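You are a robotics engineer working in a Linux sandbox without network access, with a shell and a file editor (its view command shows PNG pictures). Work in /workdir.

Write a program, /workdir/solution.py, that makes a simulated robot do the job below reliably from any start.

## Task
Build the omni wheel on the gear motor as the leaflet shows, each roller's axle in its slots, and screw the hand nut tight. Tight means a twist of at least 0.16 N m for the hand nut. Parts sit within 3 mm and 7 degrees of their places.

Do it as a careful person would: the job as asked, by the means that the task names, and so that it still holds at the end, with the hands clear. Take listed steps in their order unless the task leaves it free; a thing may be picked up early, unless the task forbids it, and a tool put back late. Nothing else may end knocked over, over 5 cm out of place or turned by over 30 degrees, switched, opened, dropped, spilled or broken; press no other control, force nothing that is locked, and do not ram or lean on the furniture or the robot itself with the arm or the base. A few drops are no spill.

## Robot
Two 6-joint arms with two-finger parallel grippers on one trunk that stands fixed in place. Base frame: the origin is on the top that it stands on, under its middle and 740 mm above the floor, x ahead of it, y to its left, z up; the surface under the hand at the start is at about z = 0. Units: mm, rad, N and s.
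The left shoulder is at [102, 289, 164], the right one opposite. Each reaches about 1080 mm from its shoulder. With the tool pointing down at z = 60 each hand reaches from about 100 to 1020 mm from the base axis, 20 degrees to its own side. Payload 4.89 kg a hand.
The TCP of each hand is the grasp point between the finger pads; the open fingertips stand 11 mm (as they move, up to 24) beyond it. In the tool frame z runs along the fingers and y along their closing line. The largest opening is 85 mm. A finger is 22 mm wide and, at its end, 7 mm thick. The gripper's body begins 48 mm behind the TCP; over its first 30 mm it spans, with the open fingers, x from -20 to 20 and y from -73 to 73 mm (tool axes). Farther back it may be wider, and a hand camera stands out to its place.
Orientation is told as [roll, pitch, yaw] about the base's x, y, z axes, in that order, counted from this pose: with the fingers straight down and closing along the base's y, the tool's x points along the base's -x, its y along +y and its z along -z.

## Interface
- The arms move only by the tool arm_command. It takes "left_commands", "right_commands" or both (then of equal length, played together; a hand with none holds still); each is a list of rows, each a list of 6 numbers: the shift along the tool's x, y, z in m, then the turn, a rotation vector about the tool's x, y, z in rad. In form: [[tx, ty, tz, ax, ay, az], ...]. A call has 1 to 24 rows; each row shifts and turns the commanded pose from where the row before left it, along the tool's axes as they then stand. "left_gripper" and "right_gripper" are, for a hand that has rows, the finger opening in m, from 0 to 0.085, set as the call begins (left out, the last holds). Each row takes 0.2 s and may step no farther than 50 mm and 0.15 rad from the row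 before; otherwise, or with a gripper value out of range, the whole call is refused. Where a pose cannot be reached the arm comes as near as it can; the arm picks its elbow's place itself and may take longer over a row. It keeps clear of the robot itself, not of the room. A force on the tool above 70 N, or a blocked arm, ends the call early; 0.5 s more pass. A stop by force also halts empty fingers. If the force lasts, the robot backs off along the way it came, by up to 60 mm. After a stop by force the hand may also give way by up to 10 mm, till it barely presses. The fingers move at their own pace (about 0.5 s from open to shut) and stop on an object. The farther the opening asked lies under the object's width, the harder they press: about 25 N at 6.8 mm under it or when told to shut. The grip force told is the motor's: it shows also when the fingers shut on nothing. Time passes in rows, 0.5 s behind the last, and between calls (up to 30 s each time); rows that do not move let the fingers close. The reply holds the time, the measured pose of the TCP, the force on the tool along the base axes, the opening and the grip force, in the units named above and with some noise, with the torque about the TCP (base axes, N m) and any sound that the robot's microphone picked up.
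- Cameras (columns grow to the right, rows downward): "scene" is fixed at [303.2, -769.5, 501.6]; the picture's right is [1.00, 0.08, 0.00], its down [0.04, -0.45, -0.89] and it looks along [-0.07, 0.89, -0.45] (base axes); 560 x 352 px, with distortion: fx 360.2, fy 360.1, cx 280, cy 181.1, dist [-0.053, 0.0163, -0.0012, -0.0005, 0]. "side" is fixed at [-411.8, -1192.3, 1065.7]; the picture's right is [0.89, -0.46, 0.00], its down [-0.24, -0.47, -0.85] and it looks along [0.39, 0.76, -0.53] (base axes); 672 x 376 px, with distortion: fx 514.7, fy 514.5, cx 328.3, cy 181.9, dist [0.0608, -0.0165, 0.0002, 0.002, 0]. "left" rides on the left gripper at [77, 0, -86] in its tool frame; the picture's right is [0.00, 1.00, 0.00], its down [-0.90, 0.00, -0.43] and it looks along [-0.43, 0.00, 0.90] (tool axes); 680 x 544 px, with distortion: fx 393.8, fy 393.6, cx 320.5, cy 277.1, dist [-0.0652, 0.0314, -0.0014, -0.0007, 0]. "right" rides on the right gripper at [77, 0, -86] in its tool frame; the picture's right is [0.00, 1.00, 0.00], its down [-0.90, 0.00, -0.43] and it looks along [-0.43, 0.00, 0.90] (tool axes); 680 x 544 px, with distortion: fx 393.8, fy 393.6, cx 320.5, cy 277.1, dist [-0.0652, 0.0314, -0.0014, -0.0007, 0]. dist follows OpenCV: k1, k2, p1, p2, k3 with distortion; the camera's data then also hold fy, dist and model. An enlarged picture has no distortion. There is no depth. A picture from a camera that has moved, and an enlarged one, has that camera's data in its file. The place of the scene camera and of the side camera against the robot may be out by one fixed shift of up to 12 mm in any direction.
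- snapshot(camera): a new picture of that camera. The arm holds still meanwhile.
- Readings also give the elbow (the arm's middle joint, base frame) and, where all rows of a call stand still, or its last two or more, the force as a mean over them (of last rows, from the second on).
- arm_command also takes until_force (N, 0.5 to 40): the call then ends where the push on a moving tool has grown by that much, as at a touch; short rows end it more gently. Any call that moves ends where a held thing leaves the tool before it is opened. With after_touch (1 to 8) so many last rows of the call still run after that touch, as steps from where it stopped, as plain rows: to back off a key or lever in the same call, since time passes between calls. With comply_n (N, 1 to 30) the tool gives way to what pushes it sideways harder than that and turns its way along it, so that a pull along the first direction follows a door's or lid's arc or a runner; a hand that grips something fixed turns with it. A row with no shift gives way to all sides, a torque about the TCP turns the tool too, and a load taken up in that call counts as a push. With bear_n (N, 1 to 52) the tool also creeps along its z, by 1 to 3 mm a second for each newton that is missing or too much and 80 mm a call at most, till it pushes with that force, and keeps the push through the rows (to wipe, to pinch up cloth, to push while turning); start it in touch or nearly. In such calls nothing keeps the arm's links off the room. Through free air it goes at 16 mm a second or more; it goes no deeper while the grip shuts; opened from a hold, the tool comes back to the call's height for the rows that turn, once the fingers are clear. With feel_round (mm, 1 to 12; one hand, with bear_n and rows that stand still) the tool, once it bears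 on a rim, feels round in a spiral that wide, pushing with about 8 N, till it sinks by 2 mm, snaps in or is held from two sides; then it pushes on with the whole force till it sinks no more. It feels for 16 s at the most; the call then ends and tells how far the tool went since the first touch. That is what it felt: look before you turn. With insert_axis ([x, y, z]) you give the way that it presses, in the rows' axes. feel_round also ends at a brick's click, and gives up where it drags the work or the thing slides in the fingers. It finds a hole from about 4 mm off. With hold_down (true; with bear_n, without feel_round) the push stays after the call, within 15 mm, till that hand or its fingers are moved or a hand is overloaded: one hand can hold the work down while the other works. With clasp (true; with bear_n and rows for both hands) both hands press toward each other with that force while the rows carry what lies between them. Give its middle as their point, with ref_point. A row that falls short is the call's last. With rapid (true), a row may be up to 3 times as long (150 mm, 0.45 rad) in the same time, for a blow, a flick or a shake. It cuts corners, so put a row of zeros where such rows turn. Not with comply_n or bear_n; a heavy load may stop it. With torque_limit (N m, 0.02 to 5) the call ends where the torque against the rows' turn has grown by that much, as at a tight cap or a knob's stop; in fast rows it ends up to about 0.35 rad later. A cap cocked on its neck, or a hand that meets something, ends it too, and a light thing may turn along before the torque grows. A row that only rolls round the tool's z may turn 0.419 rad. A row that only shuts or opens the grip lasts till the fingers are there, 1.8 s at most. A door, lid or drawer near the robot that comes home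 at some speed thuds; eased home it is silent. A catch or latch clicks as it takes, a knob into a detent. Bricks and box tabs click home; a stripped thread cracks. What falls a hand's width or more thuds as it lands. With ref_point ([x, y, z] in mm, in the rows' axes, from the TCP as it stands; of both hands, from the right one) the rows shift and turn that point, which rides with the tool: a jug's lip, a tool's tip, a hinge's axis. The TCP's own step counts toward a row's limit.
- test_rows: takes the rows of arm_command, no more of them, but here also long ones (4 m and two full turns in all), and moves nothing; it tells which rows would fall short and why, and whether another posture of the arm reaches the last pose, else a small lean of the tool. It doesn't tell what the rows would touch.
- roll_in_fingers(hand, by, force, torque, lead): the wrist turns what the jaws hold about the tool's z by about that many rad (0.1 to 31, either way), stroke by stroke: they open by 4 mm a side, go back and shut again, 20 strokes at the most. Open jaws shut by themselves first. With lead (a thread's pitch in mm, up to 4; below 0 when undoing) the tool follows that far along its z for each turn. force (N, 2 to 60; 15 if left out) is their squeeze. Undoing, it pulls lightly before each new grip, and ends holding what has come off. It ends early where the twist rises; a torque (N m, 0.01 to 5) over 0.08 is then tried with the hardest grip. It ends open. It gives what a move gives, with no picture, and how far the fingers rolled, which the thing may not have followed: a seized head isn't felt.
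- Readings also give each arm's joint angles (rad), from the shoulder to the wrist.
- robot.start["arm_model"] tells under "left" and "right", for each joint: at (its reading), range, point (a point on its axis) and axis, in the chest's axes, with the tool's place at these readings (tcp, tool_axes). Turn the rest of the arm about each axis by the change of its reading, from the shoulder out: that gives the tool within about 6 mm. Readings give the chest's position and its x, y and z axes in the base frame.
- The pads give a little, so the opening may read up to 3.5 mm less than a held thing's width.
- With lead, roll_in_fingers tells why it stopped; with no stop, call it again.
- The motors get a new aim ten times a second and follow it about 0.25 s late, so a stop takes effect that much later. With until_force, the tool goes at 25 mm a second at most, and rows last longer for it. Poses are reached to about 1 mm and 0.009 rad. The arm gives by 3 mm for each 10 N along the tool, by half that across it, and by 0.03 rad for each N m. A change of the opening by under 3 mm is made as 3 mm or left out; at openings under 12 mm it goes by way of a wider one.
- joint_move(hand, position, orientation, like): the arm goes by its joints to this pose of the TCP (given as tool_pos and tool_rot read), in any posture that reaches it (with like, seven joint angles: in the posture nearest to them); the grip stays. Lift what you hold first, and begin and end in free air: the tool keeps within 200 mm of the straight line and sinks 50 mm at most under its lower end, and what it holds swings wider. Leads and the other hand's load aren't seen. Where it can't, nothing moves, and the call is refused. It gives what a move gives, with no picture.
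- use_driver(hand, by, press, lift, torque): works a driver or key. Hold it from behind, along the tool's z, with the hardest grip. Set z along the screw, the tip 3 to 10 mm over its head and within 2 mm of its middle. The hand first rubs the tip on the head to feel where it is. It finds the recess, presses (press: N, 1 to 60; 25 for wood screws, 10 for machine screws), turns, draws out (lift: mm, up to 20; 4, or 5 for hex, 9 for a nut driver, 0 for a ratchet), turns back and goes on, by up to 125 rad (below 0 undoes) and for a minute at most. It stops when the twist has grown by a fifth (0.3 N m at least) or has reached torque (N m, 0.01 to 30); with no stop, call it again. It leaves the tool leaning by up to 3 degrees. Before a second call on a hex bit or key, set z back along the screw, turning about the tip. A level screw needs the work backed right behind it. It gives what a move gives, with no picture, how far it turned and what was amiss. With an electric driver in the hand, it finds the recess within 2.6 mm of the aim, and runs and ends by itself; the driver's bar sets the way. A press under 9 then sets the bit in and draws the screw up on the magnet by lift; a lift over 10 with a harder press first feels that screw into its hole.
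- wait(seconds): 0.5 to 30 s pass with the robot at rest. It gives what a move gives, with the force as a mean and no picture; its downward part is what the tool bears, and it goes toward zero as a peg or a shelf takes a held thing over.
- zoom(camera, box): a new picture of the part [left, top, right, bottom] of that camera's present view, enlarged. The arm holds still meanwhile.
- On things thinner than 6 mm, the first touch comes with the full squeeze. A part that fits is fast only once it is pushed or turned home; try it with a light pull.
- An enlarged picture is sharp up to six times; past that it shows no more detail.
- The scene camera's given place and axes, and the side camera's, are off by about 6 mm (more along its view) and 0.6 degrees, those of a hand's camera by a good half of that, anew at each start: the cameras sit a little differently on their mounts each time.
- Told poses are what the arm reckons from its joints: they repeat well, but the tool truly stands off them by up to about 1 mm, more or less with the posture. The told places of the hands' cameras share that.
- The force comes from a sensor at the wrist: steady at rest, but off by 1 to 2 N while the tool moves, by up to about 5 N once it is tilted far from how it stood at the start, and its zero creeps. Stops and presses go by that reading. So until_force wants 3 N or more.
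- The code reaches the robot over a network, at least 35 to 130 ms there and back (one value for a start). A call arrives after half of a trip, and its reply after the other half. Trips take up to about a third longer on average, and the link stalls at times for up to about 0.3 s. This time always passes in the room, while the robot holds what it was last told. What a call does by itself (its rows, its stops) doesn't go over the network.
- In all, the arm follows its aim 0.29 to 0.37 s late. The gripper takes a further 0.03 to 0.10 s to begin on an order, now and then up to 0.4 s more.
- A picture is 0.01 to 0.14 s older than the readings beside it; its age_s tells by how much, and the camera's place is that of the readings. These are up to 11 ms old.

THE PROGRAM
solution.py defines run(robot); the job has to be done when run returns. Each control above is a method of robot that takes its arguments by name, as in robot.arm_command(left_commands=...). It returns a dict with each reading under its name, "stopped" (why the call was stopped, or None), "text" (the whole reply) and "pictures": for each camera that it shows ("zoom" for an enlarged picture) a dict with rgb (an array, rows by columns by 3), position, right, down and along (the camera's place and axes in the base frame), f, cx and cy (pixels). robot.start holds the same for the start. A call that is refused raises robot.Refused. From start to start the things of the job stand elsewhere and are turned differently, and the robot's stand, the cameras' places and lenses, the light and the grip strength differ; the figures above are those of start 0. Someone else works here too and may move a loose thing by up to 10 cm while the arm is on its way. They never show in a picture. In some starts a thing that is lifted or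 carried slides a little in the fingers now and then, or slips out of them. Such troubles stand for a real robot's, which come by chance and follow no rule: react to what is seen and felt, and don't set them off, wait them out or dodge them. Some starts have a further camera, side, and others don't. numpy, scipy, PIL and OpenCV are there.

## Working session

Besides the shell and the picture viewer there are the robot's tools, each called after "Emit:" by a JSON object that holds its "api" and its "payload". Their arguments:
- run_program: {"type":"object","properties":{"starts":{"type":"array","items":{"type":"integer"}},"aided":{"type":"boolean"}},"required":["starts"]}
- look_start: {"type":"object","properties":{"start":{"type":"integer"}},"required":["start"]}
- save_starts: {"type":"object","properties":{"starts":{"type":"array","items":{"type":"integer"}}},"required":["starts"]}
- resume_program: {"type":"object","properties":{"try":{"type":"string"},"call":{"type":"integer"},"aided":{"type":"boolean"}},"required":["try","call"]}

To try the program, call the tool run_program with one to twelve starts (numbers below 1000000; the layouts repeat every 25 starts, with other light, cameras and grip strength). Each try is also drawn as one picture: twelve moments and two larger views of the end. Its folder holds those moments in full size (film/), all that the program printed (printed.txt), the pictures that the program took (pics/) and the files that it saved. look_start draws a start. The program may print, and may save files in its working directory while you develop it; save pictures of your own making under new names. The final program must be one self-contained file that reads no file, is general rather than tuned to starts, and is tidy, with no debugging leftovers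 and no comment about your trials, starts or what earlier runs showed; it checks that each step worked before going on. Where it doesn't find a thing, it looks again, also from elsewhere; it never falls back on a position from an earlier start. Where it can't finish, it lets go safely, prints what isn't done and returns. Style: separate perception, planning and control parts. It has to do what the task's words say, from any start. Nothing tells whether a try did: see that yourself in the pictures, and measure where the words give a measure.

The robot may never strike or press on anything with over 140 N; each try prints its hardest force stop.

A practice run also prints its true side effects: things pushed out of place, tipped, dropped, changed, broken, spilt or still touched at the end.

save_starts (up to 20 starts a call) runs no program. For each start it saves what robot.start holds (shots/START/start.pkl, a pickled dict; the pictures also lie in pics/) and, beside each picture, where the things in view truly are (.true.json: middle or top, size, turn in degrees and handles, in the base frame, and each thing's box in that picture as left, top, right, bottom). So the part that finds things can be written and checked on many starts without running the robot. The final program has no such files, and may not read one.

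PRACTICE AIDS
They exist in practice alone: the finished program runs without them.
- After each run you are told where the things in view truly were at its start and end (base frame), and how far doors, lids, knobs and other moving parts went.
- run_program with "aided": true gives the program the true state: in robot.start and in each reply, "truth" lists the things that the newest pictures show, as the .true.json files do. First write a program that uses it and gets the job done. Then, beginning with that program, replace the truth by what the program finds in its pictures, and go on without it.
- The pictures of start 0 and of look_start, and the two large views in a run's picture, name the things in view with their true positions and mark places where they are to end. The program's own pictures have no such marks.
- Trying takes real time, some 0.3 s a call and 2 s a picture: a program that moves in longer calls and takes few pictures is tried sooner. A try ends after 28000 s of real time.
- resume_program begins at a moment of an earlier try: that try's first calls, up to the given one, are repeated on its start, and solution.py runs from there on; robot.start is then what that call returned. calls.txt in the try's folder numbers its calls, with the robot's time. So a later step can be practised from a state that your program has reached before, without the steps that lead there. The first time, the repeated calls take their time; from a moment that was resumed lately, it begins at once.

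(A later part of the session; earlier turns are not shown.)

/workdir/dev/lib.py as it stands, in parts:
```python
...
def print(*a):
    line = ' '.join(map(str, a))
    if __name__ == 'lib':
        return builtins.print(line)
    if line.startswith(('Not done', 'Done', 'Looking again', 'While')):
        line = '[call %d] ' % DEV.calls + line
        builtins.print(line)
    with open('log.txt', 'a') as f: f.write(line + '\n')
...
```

Emit:
{"api": "run_program", "payload": {"starts": [112,113,114,115,116,117,118,119,120,121,122,123]}}

```text
start 112: the program ran to its end; ended at 736 s after 371 calls; force stops 0; side effects: none; picture: runs/026_start112/film.png
truly, at the start (base frame, mm): blue spoke plate middle [322.0, 473.0, 7.0], turned 52.0 degrees; roller middle [160.0, 307.0, 20.0], turned -89.0 degrees; roller middle [161.0, 255.0, 20.0], turned -89.0 degrees; roller middle [162.0, 203.0, 20.0], turned -89.0 degrees; roller middle [163.0, 151.0, 20.0], turned -89.0 degrees; roller middle [164.0, 99.0, 20.0], turned -89.0 degrees; white spoke plate middle [438.0, 194.0, 15.0], turned 90.0 degrees; roller middle [159.0, 36.0, 20.0], turned -88.0 degrees; roller middle [161.0, -16.0, 20.0], turned -88.0 degrees; roller middle [162.0, -68.0, 20.0], turned -88.0 degrees; roller middle [163.0, -120.0, 20.0], turned -88.0 degrees; roller middle [165.0, -173.0, 20.0], turned -88.0 degrees; green spoke plate middle [314.0, -90.0, 5.0], turned 179.0 degrees; hand nut middle [330.0, -208.0, 10.0], turned -137.0 degrees; leaflet middle [635.0, 45.0, 133.0], turned -87.0 degrees
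truly, at the end (base frame, mm): blue spoke plate middle [267.0, 81.0, 53.0], turned -18.0 degrees; roller middle [213.0, 98.0, 85.0], turned 162.0 degrees; roller middle [234.0, 32.0, 85.0], turned -126.0 degrees; roller middle [213.0, 62.0, 56.0], turned -162.0 degrees; roller middle [270.0, 20.0, 56.0], turned -90.0 degrees; roller middle [327.0, 61.0, 56.0], turned 162.0 degrees; white spoke plate middle [270.0, 80.0, 75.0], turned 126.0 degrees; roller middle [235.0, 128.0, 56.0], turned -54.0 degrees; roller middle [306.0, 127.0, 56.0], turned 54.0 degrees; roller middle [270.0, 140.0, 85.0], turned -90.0 degrees; roller middle [327.0, 97.0, 85.0], turned 18.0 degrees; roller middle [304.0, 31.0, 85.0], turned -54.0 degrees; green spoke plate middle [267.0, 79.0, 94.0], turned -162.0 degrees; hand nut middle [270.0, 80.0, 109.0], turned 4.0 degrees
Done: the wheel is built and its hand nut is tight.

start 113: the program ran to its end; ended at 698 s after 363 calls; force stops 0; side effects: none; picture: runs/026_start113/film.png
truly, at the start (base frame, mm): blue spoke plate middle [319.0, 368.0, 7.0], turned 88.0 degrees; roller middle [95.0, 310.0, 20.0], turned -69.0 degrees; roller middle [113.0, 261.0, 20.0], turned -69.0 degrees; roller middle [132.0, 213.0, 20.0], turned -69.0 degrees; roller middle [151.0, 164.0, 20.0], turned -69.0 degrees; roller middle [169.0, 116.0, 20.0], turned -69.0 degrees; white spoke plate middle [374.0, 134.0, 15.0], turned 88.0 degrees; roller middle [114.0, -67.0, 20.0], turned -94.0 degrees; roller middle [110.0, -119.0, 20.0], turned -94.0 degrees; roller middle [106.0, -171.0, 20.0], turned -94.0 degrees; roller middle [103.0, -223.0, 20.0], turned -94.0 degrees; roller middle [99.0, -276.0, 20.0], turned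 -94.0 degrees; green spoke plate middle [402.0, -121.0, 5.0], turned 69.0 degrees; hand nut middle [269.0, -139.0, 10.0], turned -76.0 degrees; leaflet middle [646.0, -97.0, 133.0], turned -89.0 degrees
truly, at the end (base frame, mm): blue spoke plate middle [268.0, -23.0, 53.0], turned 54.0 degrees; roller middle [305.0, -68.0, 85.0], turned -54.0 degrees; roller middle [213.0, -2.0, 85.0], turned -18.0 degrees; roller middle [235.0, -68.0, 85.0], turned 54.0 degrees; roller middle [235.0, 28.0, 56.0], turned -54.0 degrees; roller middle [213.0, -38.0, 56.0], turned -162.0 degrees; white spoke plate middle [270.0, -20.0, 75.0], turned 126.0 degrees; roller middle [305.0, 29.0, 56.0], turned -126.0 degrees; roller middle [327.0, -39.0, 56.0], turned -18.0 degrees; roller middle [270.0, -80.0, 56.0], turned -90.0 degrees; roller middle [270.0, 41.0, 85.0], turned -90.0 degrees; roller middle [327.0, 0.0, 85.0], turned 18.0 degrees; green spoke plate middle [268.0, -17.0, 94.0], turned 126.0 degrees; hand nut middle [270.0, -20.0, 109.0], turned 61.0 degrees
Done: the wheel is built and its hand nut is tight.

start 114: the program ran to its end; ended at 855 s after 463 calls; force stops 0; side effects: none; picture: runs/026_start114/film.png
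truly, at the start (base frame, mm): blue spoke plate middle [366.0, 424.0, 7.0], turned -95.0 degrees; roller middle [184.0, 406.0, 20.0], turned -86.0 degrees; roller middle [188.0, 354.0, 20.0], turned -86.0 degrees; roller middle [192.0, 302.0, 20.0], turned -86.0 degrees; roller middle [196.0, 250.0, 20.0], turned -86.0 degrees; roller middle [199.0, 198.0, 20.0], turned -86.0 degrees; white spoke plate middle [401.0, 159.0, 15.0], turned -35.0 degrees; roller middle [150.0, -48.0, 20.0], turned -87.0 degrees; roller middle [153.0, -100.0, 20.0], turned -87.0 degrees; roller middle [155.0, -152.0, 20.0], turned -87.0 degrees; roller middle [158.0, -204.0, 20.0], turned -87.0 degrees; roller middle [160.0, -257.0, 20.0], turned -87.0 degrees; green spoke plate middle [449.0, -263.0, 5.0], turned 111.0 degrees; hand nut middle [188.0, 30.0, 10.0], turned 128.0 degrees; leaflet middle [646.0, 136.0, 133.0], turned -89.0 degrees
truly, at the end (base frame, mm): blue spoke plate middle [267.0, 81.0, 53.0], turned -18.0 degrees; roller middle [214.0, 99.0, 85.0], turned 161.0 degrees; roller middle [235.0, 32.0, 85.0], turned -126.0 degrees; roller middle [270.0, 21.0, 56.0], turned 90.0 degrees; roller middle [326.0, 61.0, 56.0], turned -18.0 degrees; roller middle [307.0, 128.0, 56.0], turned 54.0 degrees; white spoke plate middle [270.0, 80.0, 75.0], turned -19.0 degrees; roller middle [213.0, 62.0, 56.0], turned -162.0 degrees; roller middle [235.0, 129.0, 56.0], turned -54.0 degrees; roller middle [270.0, 141.0, 85.0], turned -91.0 degrees; roller middle [328.0, 97.0, 85.0], turned 18.0 degrees; roller middle [305.0, 31.0, 85.0], turned -55.0 degrees; green spoke plate middle [268.0, 83.0, 94.0], turned 125.0 degrees; hand nut middle [270.0, 80.0, 109.0], turned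 -69.0 degrees
Looking again: the hand nut has to be taken anew to go to its place.
Looking again: the hand nut slipped out of the fingers.
Done: the wheel is built and its hand nut is tight.

start 115: the program ran to its end; ended at 727 s after 374 calls; force stops 0; side effects: none; picture: runs/026_start115/film.png
truly, at the start (base frame, mm): blue spoke plate middle [483.0, 444.0, 7.0], turned -61.0 degrees; roller middle [263.0, 459.0, 20.0], turned -94.0 degrees; roller middle [259.0, 407.0, 20.0], turned -94.0 degrees; roller middle [256.0, 355.0, 20.0], turned -94.0 degrees; roller middle [253.0, 303.0, 20.0], turned -94.0 degrees; roller middle [250.0, 251.0, 20.0], turned -94.0 degrees; white spoke plate middle [437.0, 159.0, 15.0], turned -163.0 degrees; roller middle [162.0, -68.0, 20.0], turned -73.0 degrees; roller middle [177.0, -118.0, 20.0], turned -73.0 degrees; roller middle [192.0, -167.0, 20.0], turned -73.0 degrees; roller middle [207.0, -217.0, 20.0], turned -73.0 degrees; roller middle [223.0, -268.0, 20.0], turned -73.0 degrees; green spoke plate middle [422.0, -52.0, 5.0], turned 96.0 degrees; hand nut middle [305.0, -223.0, 10.0], turned -133.0 degrees; leaflet middle [650.0, -2.0, 133.0], turned -90.0 degrees; drive wheel middle [335.0, 990.0, 18.0], turned -90.0 degrees
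truly, at the end (base frame, mm): blue spoke plate middle [270.0, 83.0, 53.0], turned -90.0 degrees; roller middle [304.0, 31.0, 85.0], turned -54.0 degrees; roller middle [327.0, 98.0, 85.0], turned -162.0 degrees; roller middle [270.0, 140.0, 85.0], turned -90.0 degrees; roller middle [305.0, 128.0, 56.0], turned 54.0 degrees; roller middle [327.0, 62.0, 56.0], turned 162.0 degrees; white spoke plate middle [270.0, 80.0, 75.0], turned -162.0 degrees; roller middle [235.0, 127.0, 56.0], turned -54.0 degrees; roller middle [270.0, 20.0, 56.0], turned -90.0 degrees; roller middle [213.0, 61.0, 56.0], turned 18.0 degrees; roller middle [236.0, 31.0, 85.0], turned 54.0 degrees; roller middle [212.0, 98.0, 85.0], turned -18.0 degrees; green spoke plate middle [268.0, 83.0, 94.0], turned 126.0 degrees; hand nut middle [270.0, 80.0, 109.0], turned 4.0 degrees
Done: the wheel is built and its hand nut is tight.

start 116: the program ran to its end; ended at 770 s after 406 calls; force stops 0; side effects: none; picture: runs/026_start116/film.png
truly, at the start (base frame, mm): blue spoke plate middle [350.0, 424.0, 7.0], turned -28.0 degrees; roller middle [185.0, 287.0, 20.0], turned -98.0 degrees; roller middle [178.0, 236.0, 20.0], turned -98.0 degrees; roller middle [171.0, 184.0, 20.0], turned -98.0 degrees; roller middle [164.0, 133.0, 20.0], turned -98.0 degrees; roller middle [157.0, 81.0, 20.0], turned -98.0 degrees; white spoke plate middle [419.0, 167.0, 15.0], turned 13.0 degrees; roller middle [235.0, -90.0, 20.0], turned -90.0 degrees; roller middle [235.0, -142.0, 20.0], turned -90.0 degrees; roller middle [235.0, -194.0, 20.0], turned -90.0 degrees; roller middle [235.0, -246.0, 20.0], turned -90.0 degrees; roller middle [235.0, -300.0, 20.0], turned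 -90.0 degrees; green spoke plate middle [395.0, -100.0, 5.0], turned -49.0 degrees; hand nut middle [140.0, -289.0, 10.0], turned -123.0 degrees; leaflet middle [638.0, 136.0, 133.0], turned -92.0 degrees
truly, at the end (base frame, mm): blue spoke plate middle [268.0, 27.0, 53.0], turned 54.0 degrees; roller middle [327.0, 49.0, 85.0], turned 18.0 degrees; roller middle [270.0, 90.0, 85.0], turned -90.0 degrees; roller middle [270.0, -30.0, 56.0], turned 90.0 degrees; roller middle [327.0, 12.0, 56.0], turned 162.0 degrees; roller middle [305.0, 79.0, 56.0], turned -126.0 degrees; white spoke plate middle [270.0, 30.0, 75.0], turned 54.0 degrees; roller middle [213.0, 11.0, 56.0], turned 18.0 degrees; roller middle [235.0, 79.0, 56.0], turned 126.0 degrees; roller middle [236.0, -18.0, 85.0], turned 54.0 degrees; roller middle [213.0, 48.0, 85.0], turned -18.0 degrees; roller middle [306.0, -19.0, 85.0], turned -54.0 degrees; green spoke plate middle [273.0, 29.0, 94.0], turned -18.0 degrees; hand nut middle [270.0, 30.0, 109.0], turned 4.0 degrees
Looking again: the hand nut has to be taken anew to go to its place.
Done: the wheel is built and its hand nut is tight.

start 117: the program ran to its end; ended at 719 s after 393 calls; force stops 0; side effects: none; picture: runs/026_start117/film.png
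truly, at the start (base frame, mm): blue spoke plate middle [478.0, 367.0, 7.0], turned -29.0 degrees; roller middle [167.0, 286.0, 20.0], turned -120.0 degrees; roller middle [142.0, 241.0, 20.0], turned -120.0 degrees; roller middle [116.0, 196.0, 20.0], turned -120.0 degrees; roller middle [90.0, 151.0, 20.0], turned -120.0 degrees; roller middle [64.0, 106.0, 20.0], turned -120.0 degrees; white spoke plate middle [388.0, 138.0, 15.0], turned -139.0 degrees; roller middle [112.0, 8.0, 20.0], turned -65.0 degrees; roller middle [134.0, -39.0, 20.0], turned -65.0 degrees; roller middle [156.0, -86.0, 20.0], turned -65.0 degrees; roller middle [177.0, -134.0, 20.0], turned -65.0 degrees; roller middle [200.0, -182.0, 20.0], turned -65.0 degrees; green spoke plate middle [355.0, -133.0, 5.0], turned -175.0 degrees; hand nut middle [371.0, -314.0, 10.0], turned -42.0 degrees; leaflet middle [639.0, 41.0, 133.0], turned -91.0 degrees
truly, at the end (base frame, mm): blue spoke plate middle [268.0, 77.0, 53.0], turned 54.0 degrees; roller middle [327.0, 99.0, 85.0], turned -162.0 degrees; roller middle [269.0, 139.0, 85.0], turned 90.0 degrees; roller middle [235.0, 128.0, 56.0], turned -54.0 degrees; roller middle [327.0, 62.0, 56.0], turned 162.0 degrees; roller middle [235.0, 31.0, 85.0], turned 54.0 degrees; white spoke plate middle [270.0, 80.0, 75.0], turned -162.0 degrees; roller middle [306.0, 128.0, 56.0], turned 54.0 degrees; roller middle [213.0, 62.0, 56.0], turned -162.0 degrees; roller middle [270.0, 21.0, 56.0], turned -90.0 degrees; roller middle [213.0, 97.0, 85.0], turned -18.0 degrees; roller middle [305.0, 31.0, 85.0], turned -54.0 degrees; green spoke plate middle [267.0, 79.0, 94.0], turned -162.0 degrees; hand nut middle [270.0, 80.0, 109.0], turned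 148.0 degrees
Looking again: the fingers didn't close on the green plate.
Done: the wheel is built and its hand nut is tight.

start 118: the program ran to its end; ended at 739 s after 398 calls; force stops 0; side effects: none; picture: runs/026_start118/film.png
truly, at the start (base frame, mm): blue spoke plate middle [445.0, 464.0, 7.0], turned 3.0 degrees; roller middle [207.0, 498.0, 20.0], turned -98.0 degrees; roller middle [201.0, 446.0, 20.0], turned -98.0 degrees; roller middle [194.0, 395.0, 20.0], turned -98.0 degrees; roller middle [187.0, 343.0, 20.0], turned -98.0 degrees; roller middle [180.0, 292.0, 20.0], turned -98.0 degrees; white spoke plate middle [398.0, 252.0, 15.0], turned -58.0 degrees; roller middle [120.0, 115.0, 20.0], turned -74.0 degrees; roller middle [135.0, 65.0, 20.0], turned -74.0 degrees; roller middle [150.0, 15.0, 20.0], turned -74.0 degrees; roller middle [165.0, -34.0, 20.0], turned -74.0 degrees; roller middle [180.0, -86.0, 20.0], turned -74.0 degrees; green spoke plate middle [403.0, -16.0, 5.0], turned -57.0 degrees; hand nut middle [36.0, -120.0, 10.0], turned 30.0 degrees; leaflet middle [628.0, 108.0, 133.0], turned -91.0 degrees; drive wheel middle [335.0, 1040.0, 18.0], turned -90.0 degrees
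truly, at the end (base frame, mm): blue spoke plate middle [270.0, 133.0, 53.0], turned -91.0 degrees; roller middle [304.0, 80.0, 85.0], turned 125.0 degrees; roller middle [214.0, 149.0, 85.0], turned 161.0 degrees; roller middle [328.0, 148.0, 85.0], turned -163.0 degrees; roller middle [271.0, 190.0, 85.0], turned -91.0 degrees; roller middle [326.0, 111.0, 56.0], turned -19.0 degrees; white spoke plate middle [270.0, 130.0, 75.0], turned -91.0 degrees; roller middle [269.0, 70.0, 56.0], turned -91.0 degrees; roller middle [305.0, 178.0, 56.0], turned -127.0 degrees; roller middle [213.0, 113.0, 56.0], turned -163.0 degrees; roller middle [235.0, 179.0, 56.0], turned -55.0 degrees; roller middle [235.0, 81.0, 85.0], turned 53.0 degrees; green spoke plate middle [273.0, 129.0, 94.0], turned -19.0 degrees; hand nut middle [270.0, 130.0, 109.0], turned 148.0 degrees
Done: the wheel is built and its hand nut is tight.

start 119: the program ran to its end; ended at 742 s after 382 calls; force stops 0; side effects: none; picture: runs/026_start119/film.png
truly, at the start (base frame, mm): blue spoke plate middle [440.0, 437.0, 7.0], turned 168.0 degrees; roller middle [109.0, 293.0, 20.0], turned -83.0 degrees; roller middle [115.0, 242.0, 20.0], turned -83.0 degrees; roller middle [122.0, 190.0, 20.0], turned -83.0 degrees; roller middle [128.0, 139.0, 20.0], turned -83.0 degrees; roller middle [135.0, 87.0, 20.0], turned -83.0 degrees; white spoke plate middle [402.0, 170.0, 15.0], turned 114.0 degrees; roller middle [235.0, -40.0, 20.0], turned -90.0 degrees; roller middle [235.0, -92.0, 20.0], turned -90.0 degrees; roller middle [235.0, -144.0, 20.0], turned -90.0 degrees; roller middle [235.0, -196.0, 20.0], turned -90.0 degrees; roller middle [235.0, -250.0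, 20.0], turned -90.0 degrees; green spoke plate middle [400.0, -167.0, 5.0], turned -67.0 degrees; hand nut middle [92.0, -169.0, 10.0], turned -23.0 degrees; leaflet middle [632.0, -5.0, 133.0], turned -94.0 degrees; roller holder middle [235.0, -145.0, 11.0], turned -90.0 degrees
truly, at the end (base frame, mm): blue spoke plate middle [273.0, 81.0, 53.0], turned -162.0 degrees; roller middle [328.0, 99.0, 85.0], turned -162.0 degrees; roller middle [270.0, 140.0, 85.0], turned -90.0 degrees; roller middle [270.0, 20.0, 56.0], turned 90.0 degrees; roller middle [327.0, 61.0, 56.0], turned -18.0 degrees; roller middle [213.0, 60.0, 56.0], turned -162.0 degrees; white spoke plate middle [270.0, 80.0, 75.0], turned 126.0 degrees; roller middle [306.0, 128.0, 56.0], turned 54.0 degrees; roller middle [235.0, 128.0, 56.0], turned 126.0 degrees; roller middle [235.0, 32.0, 85.0], turned -126.0 degrees; roller middle [213.0, 97.0, 85.0], turned -18.0 degrees; roller middle [305.0, 32.0, 85.0], turned -54.0 degrees; green spoke plate middle [273.0, 79.0, 94.0], turned -18.0 degrees; hand nut middle [270.0, 80.0, 109.0], turned 72.0 degrees
Done: the wheel is built and its hand nut is tight.

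start 120: the program ran to its end; ended at 696 s after 354 calls; force stops 0; side effects: none; picture: runs/026_start120/film.png
truly, at the start (base frame, mm): blue spoke plate middle [506.0, 337.0, 7.0], turned -34.0 degrees; roller middle [201.0, 288.0, 20.0], turned -120.0 degrees; roller middle [175.0, 243.0, 20.0], turned -120.0 degrees; roller middle [150.0, 198.0, 20.0], turned -120.0 degrees; roller middle [124.0, 152.0, 20.0], turned -120.0 degrees; roller middle [98.0, 107.0, 20.0], turned -120.0 degrees; white spoke plate middle [361.0, 207.0, 15.0], turned -56.0 degrees; roller middle [138.0, -64.0, 20.0], turned -75.0 degrees; roller middle [152.0, -114.0, 20.0], turned -75.0 degrees; roller middle [165.0, -164.0, 20.0], turned -75.0 degrees; roller middle [179.0, -214.0, 20.0], turned -75.0 degrees; roller middle [193.0, -266.0, 20.0], turned -75.0 degrees; green spoke plate middle [413.0, -8.0, 5.0], turned -62.0 degrees; hand nut middle [344.0, -309.0, 10.0], turned 36.0 degrees; leaflet middle [645.0, -20.0, 133.0], turned -89.0 degrees
truly, at the end (base frame, mm): blue spoke plate middle [268.0, 77.0, 53.0], turned 54.0 degrees; roller middle [271.0, 140.0, 85.0], turned -89.0 degrees; roller middle [234.0, 127.0, 56.0], turned 126.0 degrees; roller middle [214.0, 60.0, 56.0], turned -162.0 degrees; roller middle [305.0, 128.0, 56.0], turned 55.0 degrees; roller middle [327.0, 61.0, 56.0], turned 162.0 degrees; white spoke plate middle [270.0, 80.0, 75.0], turned -90.0 degrees; roller middle [270.0, 20.0, 56.0], turned -90.0 degrees; roller middle [236.0, 31.0, 85.0], turned 54.0 degrees; roller middle [327.0, 99.0, 85.0], turned 18.0 degrees; roller middle [214.0, 98.0, 85.0], turned -18.0 degrees; roller middle [306.0, 31.0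, 85.0], turned -54.0 degrees; green spoke plate middle [270.0, 77.0, 94.0], turned -90.0 degrees; hand nut middle [270.0, 80.0, 109.0], turned -141.0 degrees
Done: the wheel is built and its hand nut is tight.

start 121: the program ran to its end; ended at 692 s after 356 calls; force stops 0; side effects: none; picture: runs/026_start121/film.png
truly, at the start (base frame, mm): blue spoke plate middle [432.0, 352.0, 7.0], turned 78.0 degrees; roller middle [148.0, 248.0, 20.0], turned -99.0 degrees; roller middle [140.0, 197.0, 20.0], turned -99.0 degrees; roller middle [132.0, 145.0, 20.0], turned -99.0 degrees; roller middle [125.0, 94.0, 20.0], turned -99.0 degrees; roller middle [117.0, 42.0, 20.0], turned -99.0 degrees; white spoke plate middle [376.0, 130.0, 15.0], turned 25.0 degrees; roller middle [267.0, -114.0, 20.0], turned -95.0 degrees; roller middle [263.0, -166.0, 20.0], turned -95.0 degrees; roller middle [258.0, -218.0, 20.0], turned -95.0 degrees; roller middle [254.0, -270.0, 20.0], turned -95.0 degrees; roller middle [249.0, -323.0, 20.0], turned -95.0 degrees; green spoke plate middle [404.0, -160.0, 5.0], turned -92.0 degrees; hand nut middle [164.0, -61.0, 10.0], turned -175.0 degrees; leaflet middle [620.0, -52.0, 133.0], turned -96.0 degrees; roller holder middle [258.0, -219.0, 11.0], turned -95.0 degrees
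truly, at the end (base frame, mm): blue spoke plate middle [272.0, -23.0, 53.0], turned 126.0 degrees; roller middle [213.0, -3.0, 85.0], turned 162.0 degrees; roller middle [327.0, -2.0, 85.0], turned -162.0 degrees; roller middle [269.0, 40.0, 85.0], turned -90.0 degrees; roller middle [234.0, 28.0, 56.0], turned -54.0 degrees; roller middle [327.0, -38.0, 56.0], turned -18.0 degrees; white spoke plate middle [270.0, -20.0, 75.0], turned 54.0 degrees; roller middle [305.0, 28.0, 56.0], turned 54.0 degrees; roller middle [214.0, -40.0, 56.0], turned 18.0 degrees; roller middle [271.0, -80.0, 56.0], turned 90.0 degrees; roller middle [236.0, -69.0, 85.0], turned 54.0 degrees; roller middle [305.0, -69.0, 85.0], turned -54.0 degrees; green spoke plate middle [270.0, -23.0, 94.0], turned -90.0 degrees; hand nut middle [270.0, -20.0, 109.0], turned -72.0 degrees
Done: the wheel is built and its hand nut is tight.

start 122: the program ran to its end; ended at 832 s after 426 calls; force stops 0; side effects: none; picture: runs/026_start122/film.png
truly, at the start (base frame, mm): blue spoke plate middle [399.0, 457.0, 7.0], turned -162.0 degrees; roller middle [195.0, 374.0, 20.0], turned -83.0 degrees; roller middle [201.0, 323.0, 20.0], turned -83.0 degrees; roller middle [207.0, 271.0, 20.0], turned -83.0 degrees; roller middle [213.0, 220.0, 20.0], turned -83.0 degrees; roller middle [220.0, 168.0, 20.0], turned -83.0 degrees; white spoke plate middle [402.0, 199.0, 15.0], turned -56.0 degrees; roller middle [246.0, -17.0, 20.0], turned -84.0 degrees; roller middle [252.0, -69.0, 20.0], turned -84.0 degrees; roller middle [257.0, -121.0, 20.0], turned -84.0 degrees; roller middle [262.0, -172.0, 20.0], turned -84.0 degrees; roller middle [268.0, -226.0, 20.0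], turned -84.0 degrees; green spoke plate middle [436.0, -137.0, 5.0], turned 174.0 degrees; hand nut middle [239.0, -326.0, 10.0], turned 72.0 degrees; leaflet middle [631.0, 130.0, 133.0], turned -89.0 degrees
truly, at the end (base frame, mm): blue spoke plate middle [272.0, 77.0, 53.0], turned 126.0 degrees; roller middle [212.0, 98.0, 85.0], turned 162.0 degrees; roller middle [234.0, 32.0, 85.0], turned 54.0 degrees; roller middle [214.0, 60.0, 56.0], turned -162.0 degrees; roller middle [271.0, 20.0, 56.0], turned -90.0 degrees; roller middle [327.0, 60.0, 56.0], turned -18.0 degrees; white spoke plate middle [270.0, 80.0, 75.0], turned -18.0 degrees; roller middle [235.0, 128.0, 56.0], turned -54.0 degrees; roller middle [306.0, 127.0, 56.0], turned 54.0 degrees; roller middle [271.0, 140.0, 85.0], turned 90.0 degrees; roller middle [327.0, 99.0, 85.0], turned -162.0 degrees; roller middle [304.0, 31.0, 85.0], turned -54.0 degrees; green spoke plate middle [267.0, 79.0, 94.0], turned -162.0 degrees; hand nut middle [270.0, 80.0, 109.0], turned -141.0 degrees
Looking again: the hand nut has to be taken anew to go to its place.
Done: the wheel is built and its hand nut is tight.

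start 123: the program ran to its end; ended at 755 s after 402 calls; force stops 0; side effects: none; picture: runs/026_start123/film.png
truly, at the start (base frame, mm): blue spoke plate middle [371.0, 349.0, 7.0], turned 168.0 degrees; roller middle [210.0, 294.0, 20.0], turned -98.0 degrees; roller middle [203.0, 242.0, 20.0], turned -98.0 degrees; roller middle [195.0, 191.0, 20.0], turned -98.0 degrees; roller middle [188.0, 139.0, 20.0], turned -98.0 degrees; roller middle [180.0, 88.0, 20.0], turned -98.0 degrees; white spoke plate middle [388.0, 133.0, 15.0], turned -17.0 degrees; roller middle [220.0, -130.0, 20.0], turned -92.0 degrees; roller middle [218.0, -182.0, 20.0], turned -92.0 degrees; roller middle [216.0, -234.0, 20.0], turned -92.0 degrees; roller middle [214.0, -286.0, 20.0], turned -92.0 degrees; roller middle [212.0, -339.0, 20.0], turned -92.0 degrees; green spoke plate middle [390.0, -307.0, 5.0], turned -121.0 degrees; hand nut middle [139.0, -57.0, 10.0], turned 133.0 degrees; leaflet middle [629.0, -132.0, 133.0], turned -93.0 degrees; roller holder middle [216.0, -234.0, 11.0], turned -92.0 degrees
truly, at the end (base frame, mm): blue spoke plate middle [272.0, -22.0, 53.0], turned 126.0 degrees; roller middle [213.0, -2.0, 85.0], turned -18.0 degrees; roller middle [235.0, -68.0, 85.0], turned -126.0 degrees; roller middle [270.0, 40.0, 85.0], turned -90.0 degrees; roller middle [235.0, 28.0, 56.0], turned -54.0 degrees; roller middle [214.0, -39.0, 56.0], turned 18.0 degrees; white spoke plate middle [270.0, -20.0, 75.0], turned -18.0 degrees; roller middle [306.0, 29.0, 56.0], turned -126.0 degrees; roller middle [327.0, -38.0, 56.0], turned -18.0 degrees; roller middle [271.0, -79.0, 56.0], turned -90.0 degrees; roller middle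 [327.0, -1.0, 85.0], turned -162.0 degrees; roller middle [306.0, -68.0, 85.0], turned -54.0 degrees; green spoke plate middle [270.0, -23.0, 94.0], turned -90.0 degrees; hand nut middle [270.0, -20.0, 109.0], turned -70.0 degrees
Looking again: the green plate slipped out of the fingers.
Done: the wheel is built and its hand nut is tight.
```

```bash
cd /workdir && cmp solution.py old/final_a.py && echo "identical to tested build" && wc -l solution.py && python3 -c "import ast;ast.parse(open('solution.py').read());print('parses')" && python3 dev/lint.py; grep -nE "open\(|pickle|truth|DEV|imwrite|np\.(load|save)|\.save\(" solution.py | head; ls runs | tail -4; ls runs/025 runs/026
```

```text
identical to tested build
1740 solution.py
parses
1741 lines
026_start120
026_start121
026_start122
026_start123ls: cannot access 'runs/025': No such file or directory
ls: cannot access 'runs/026': No such file or directory
```

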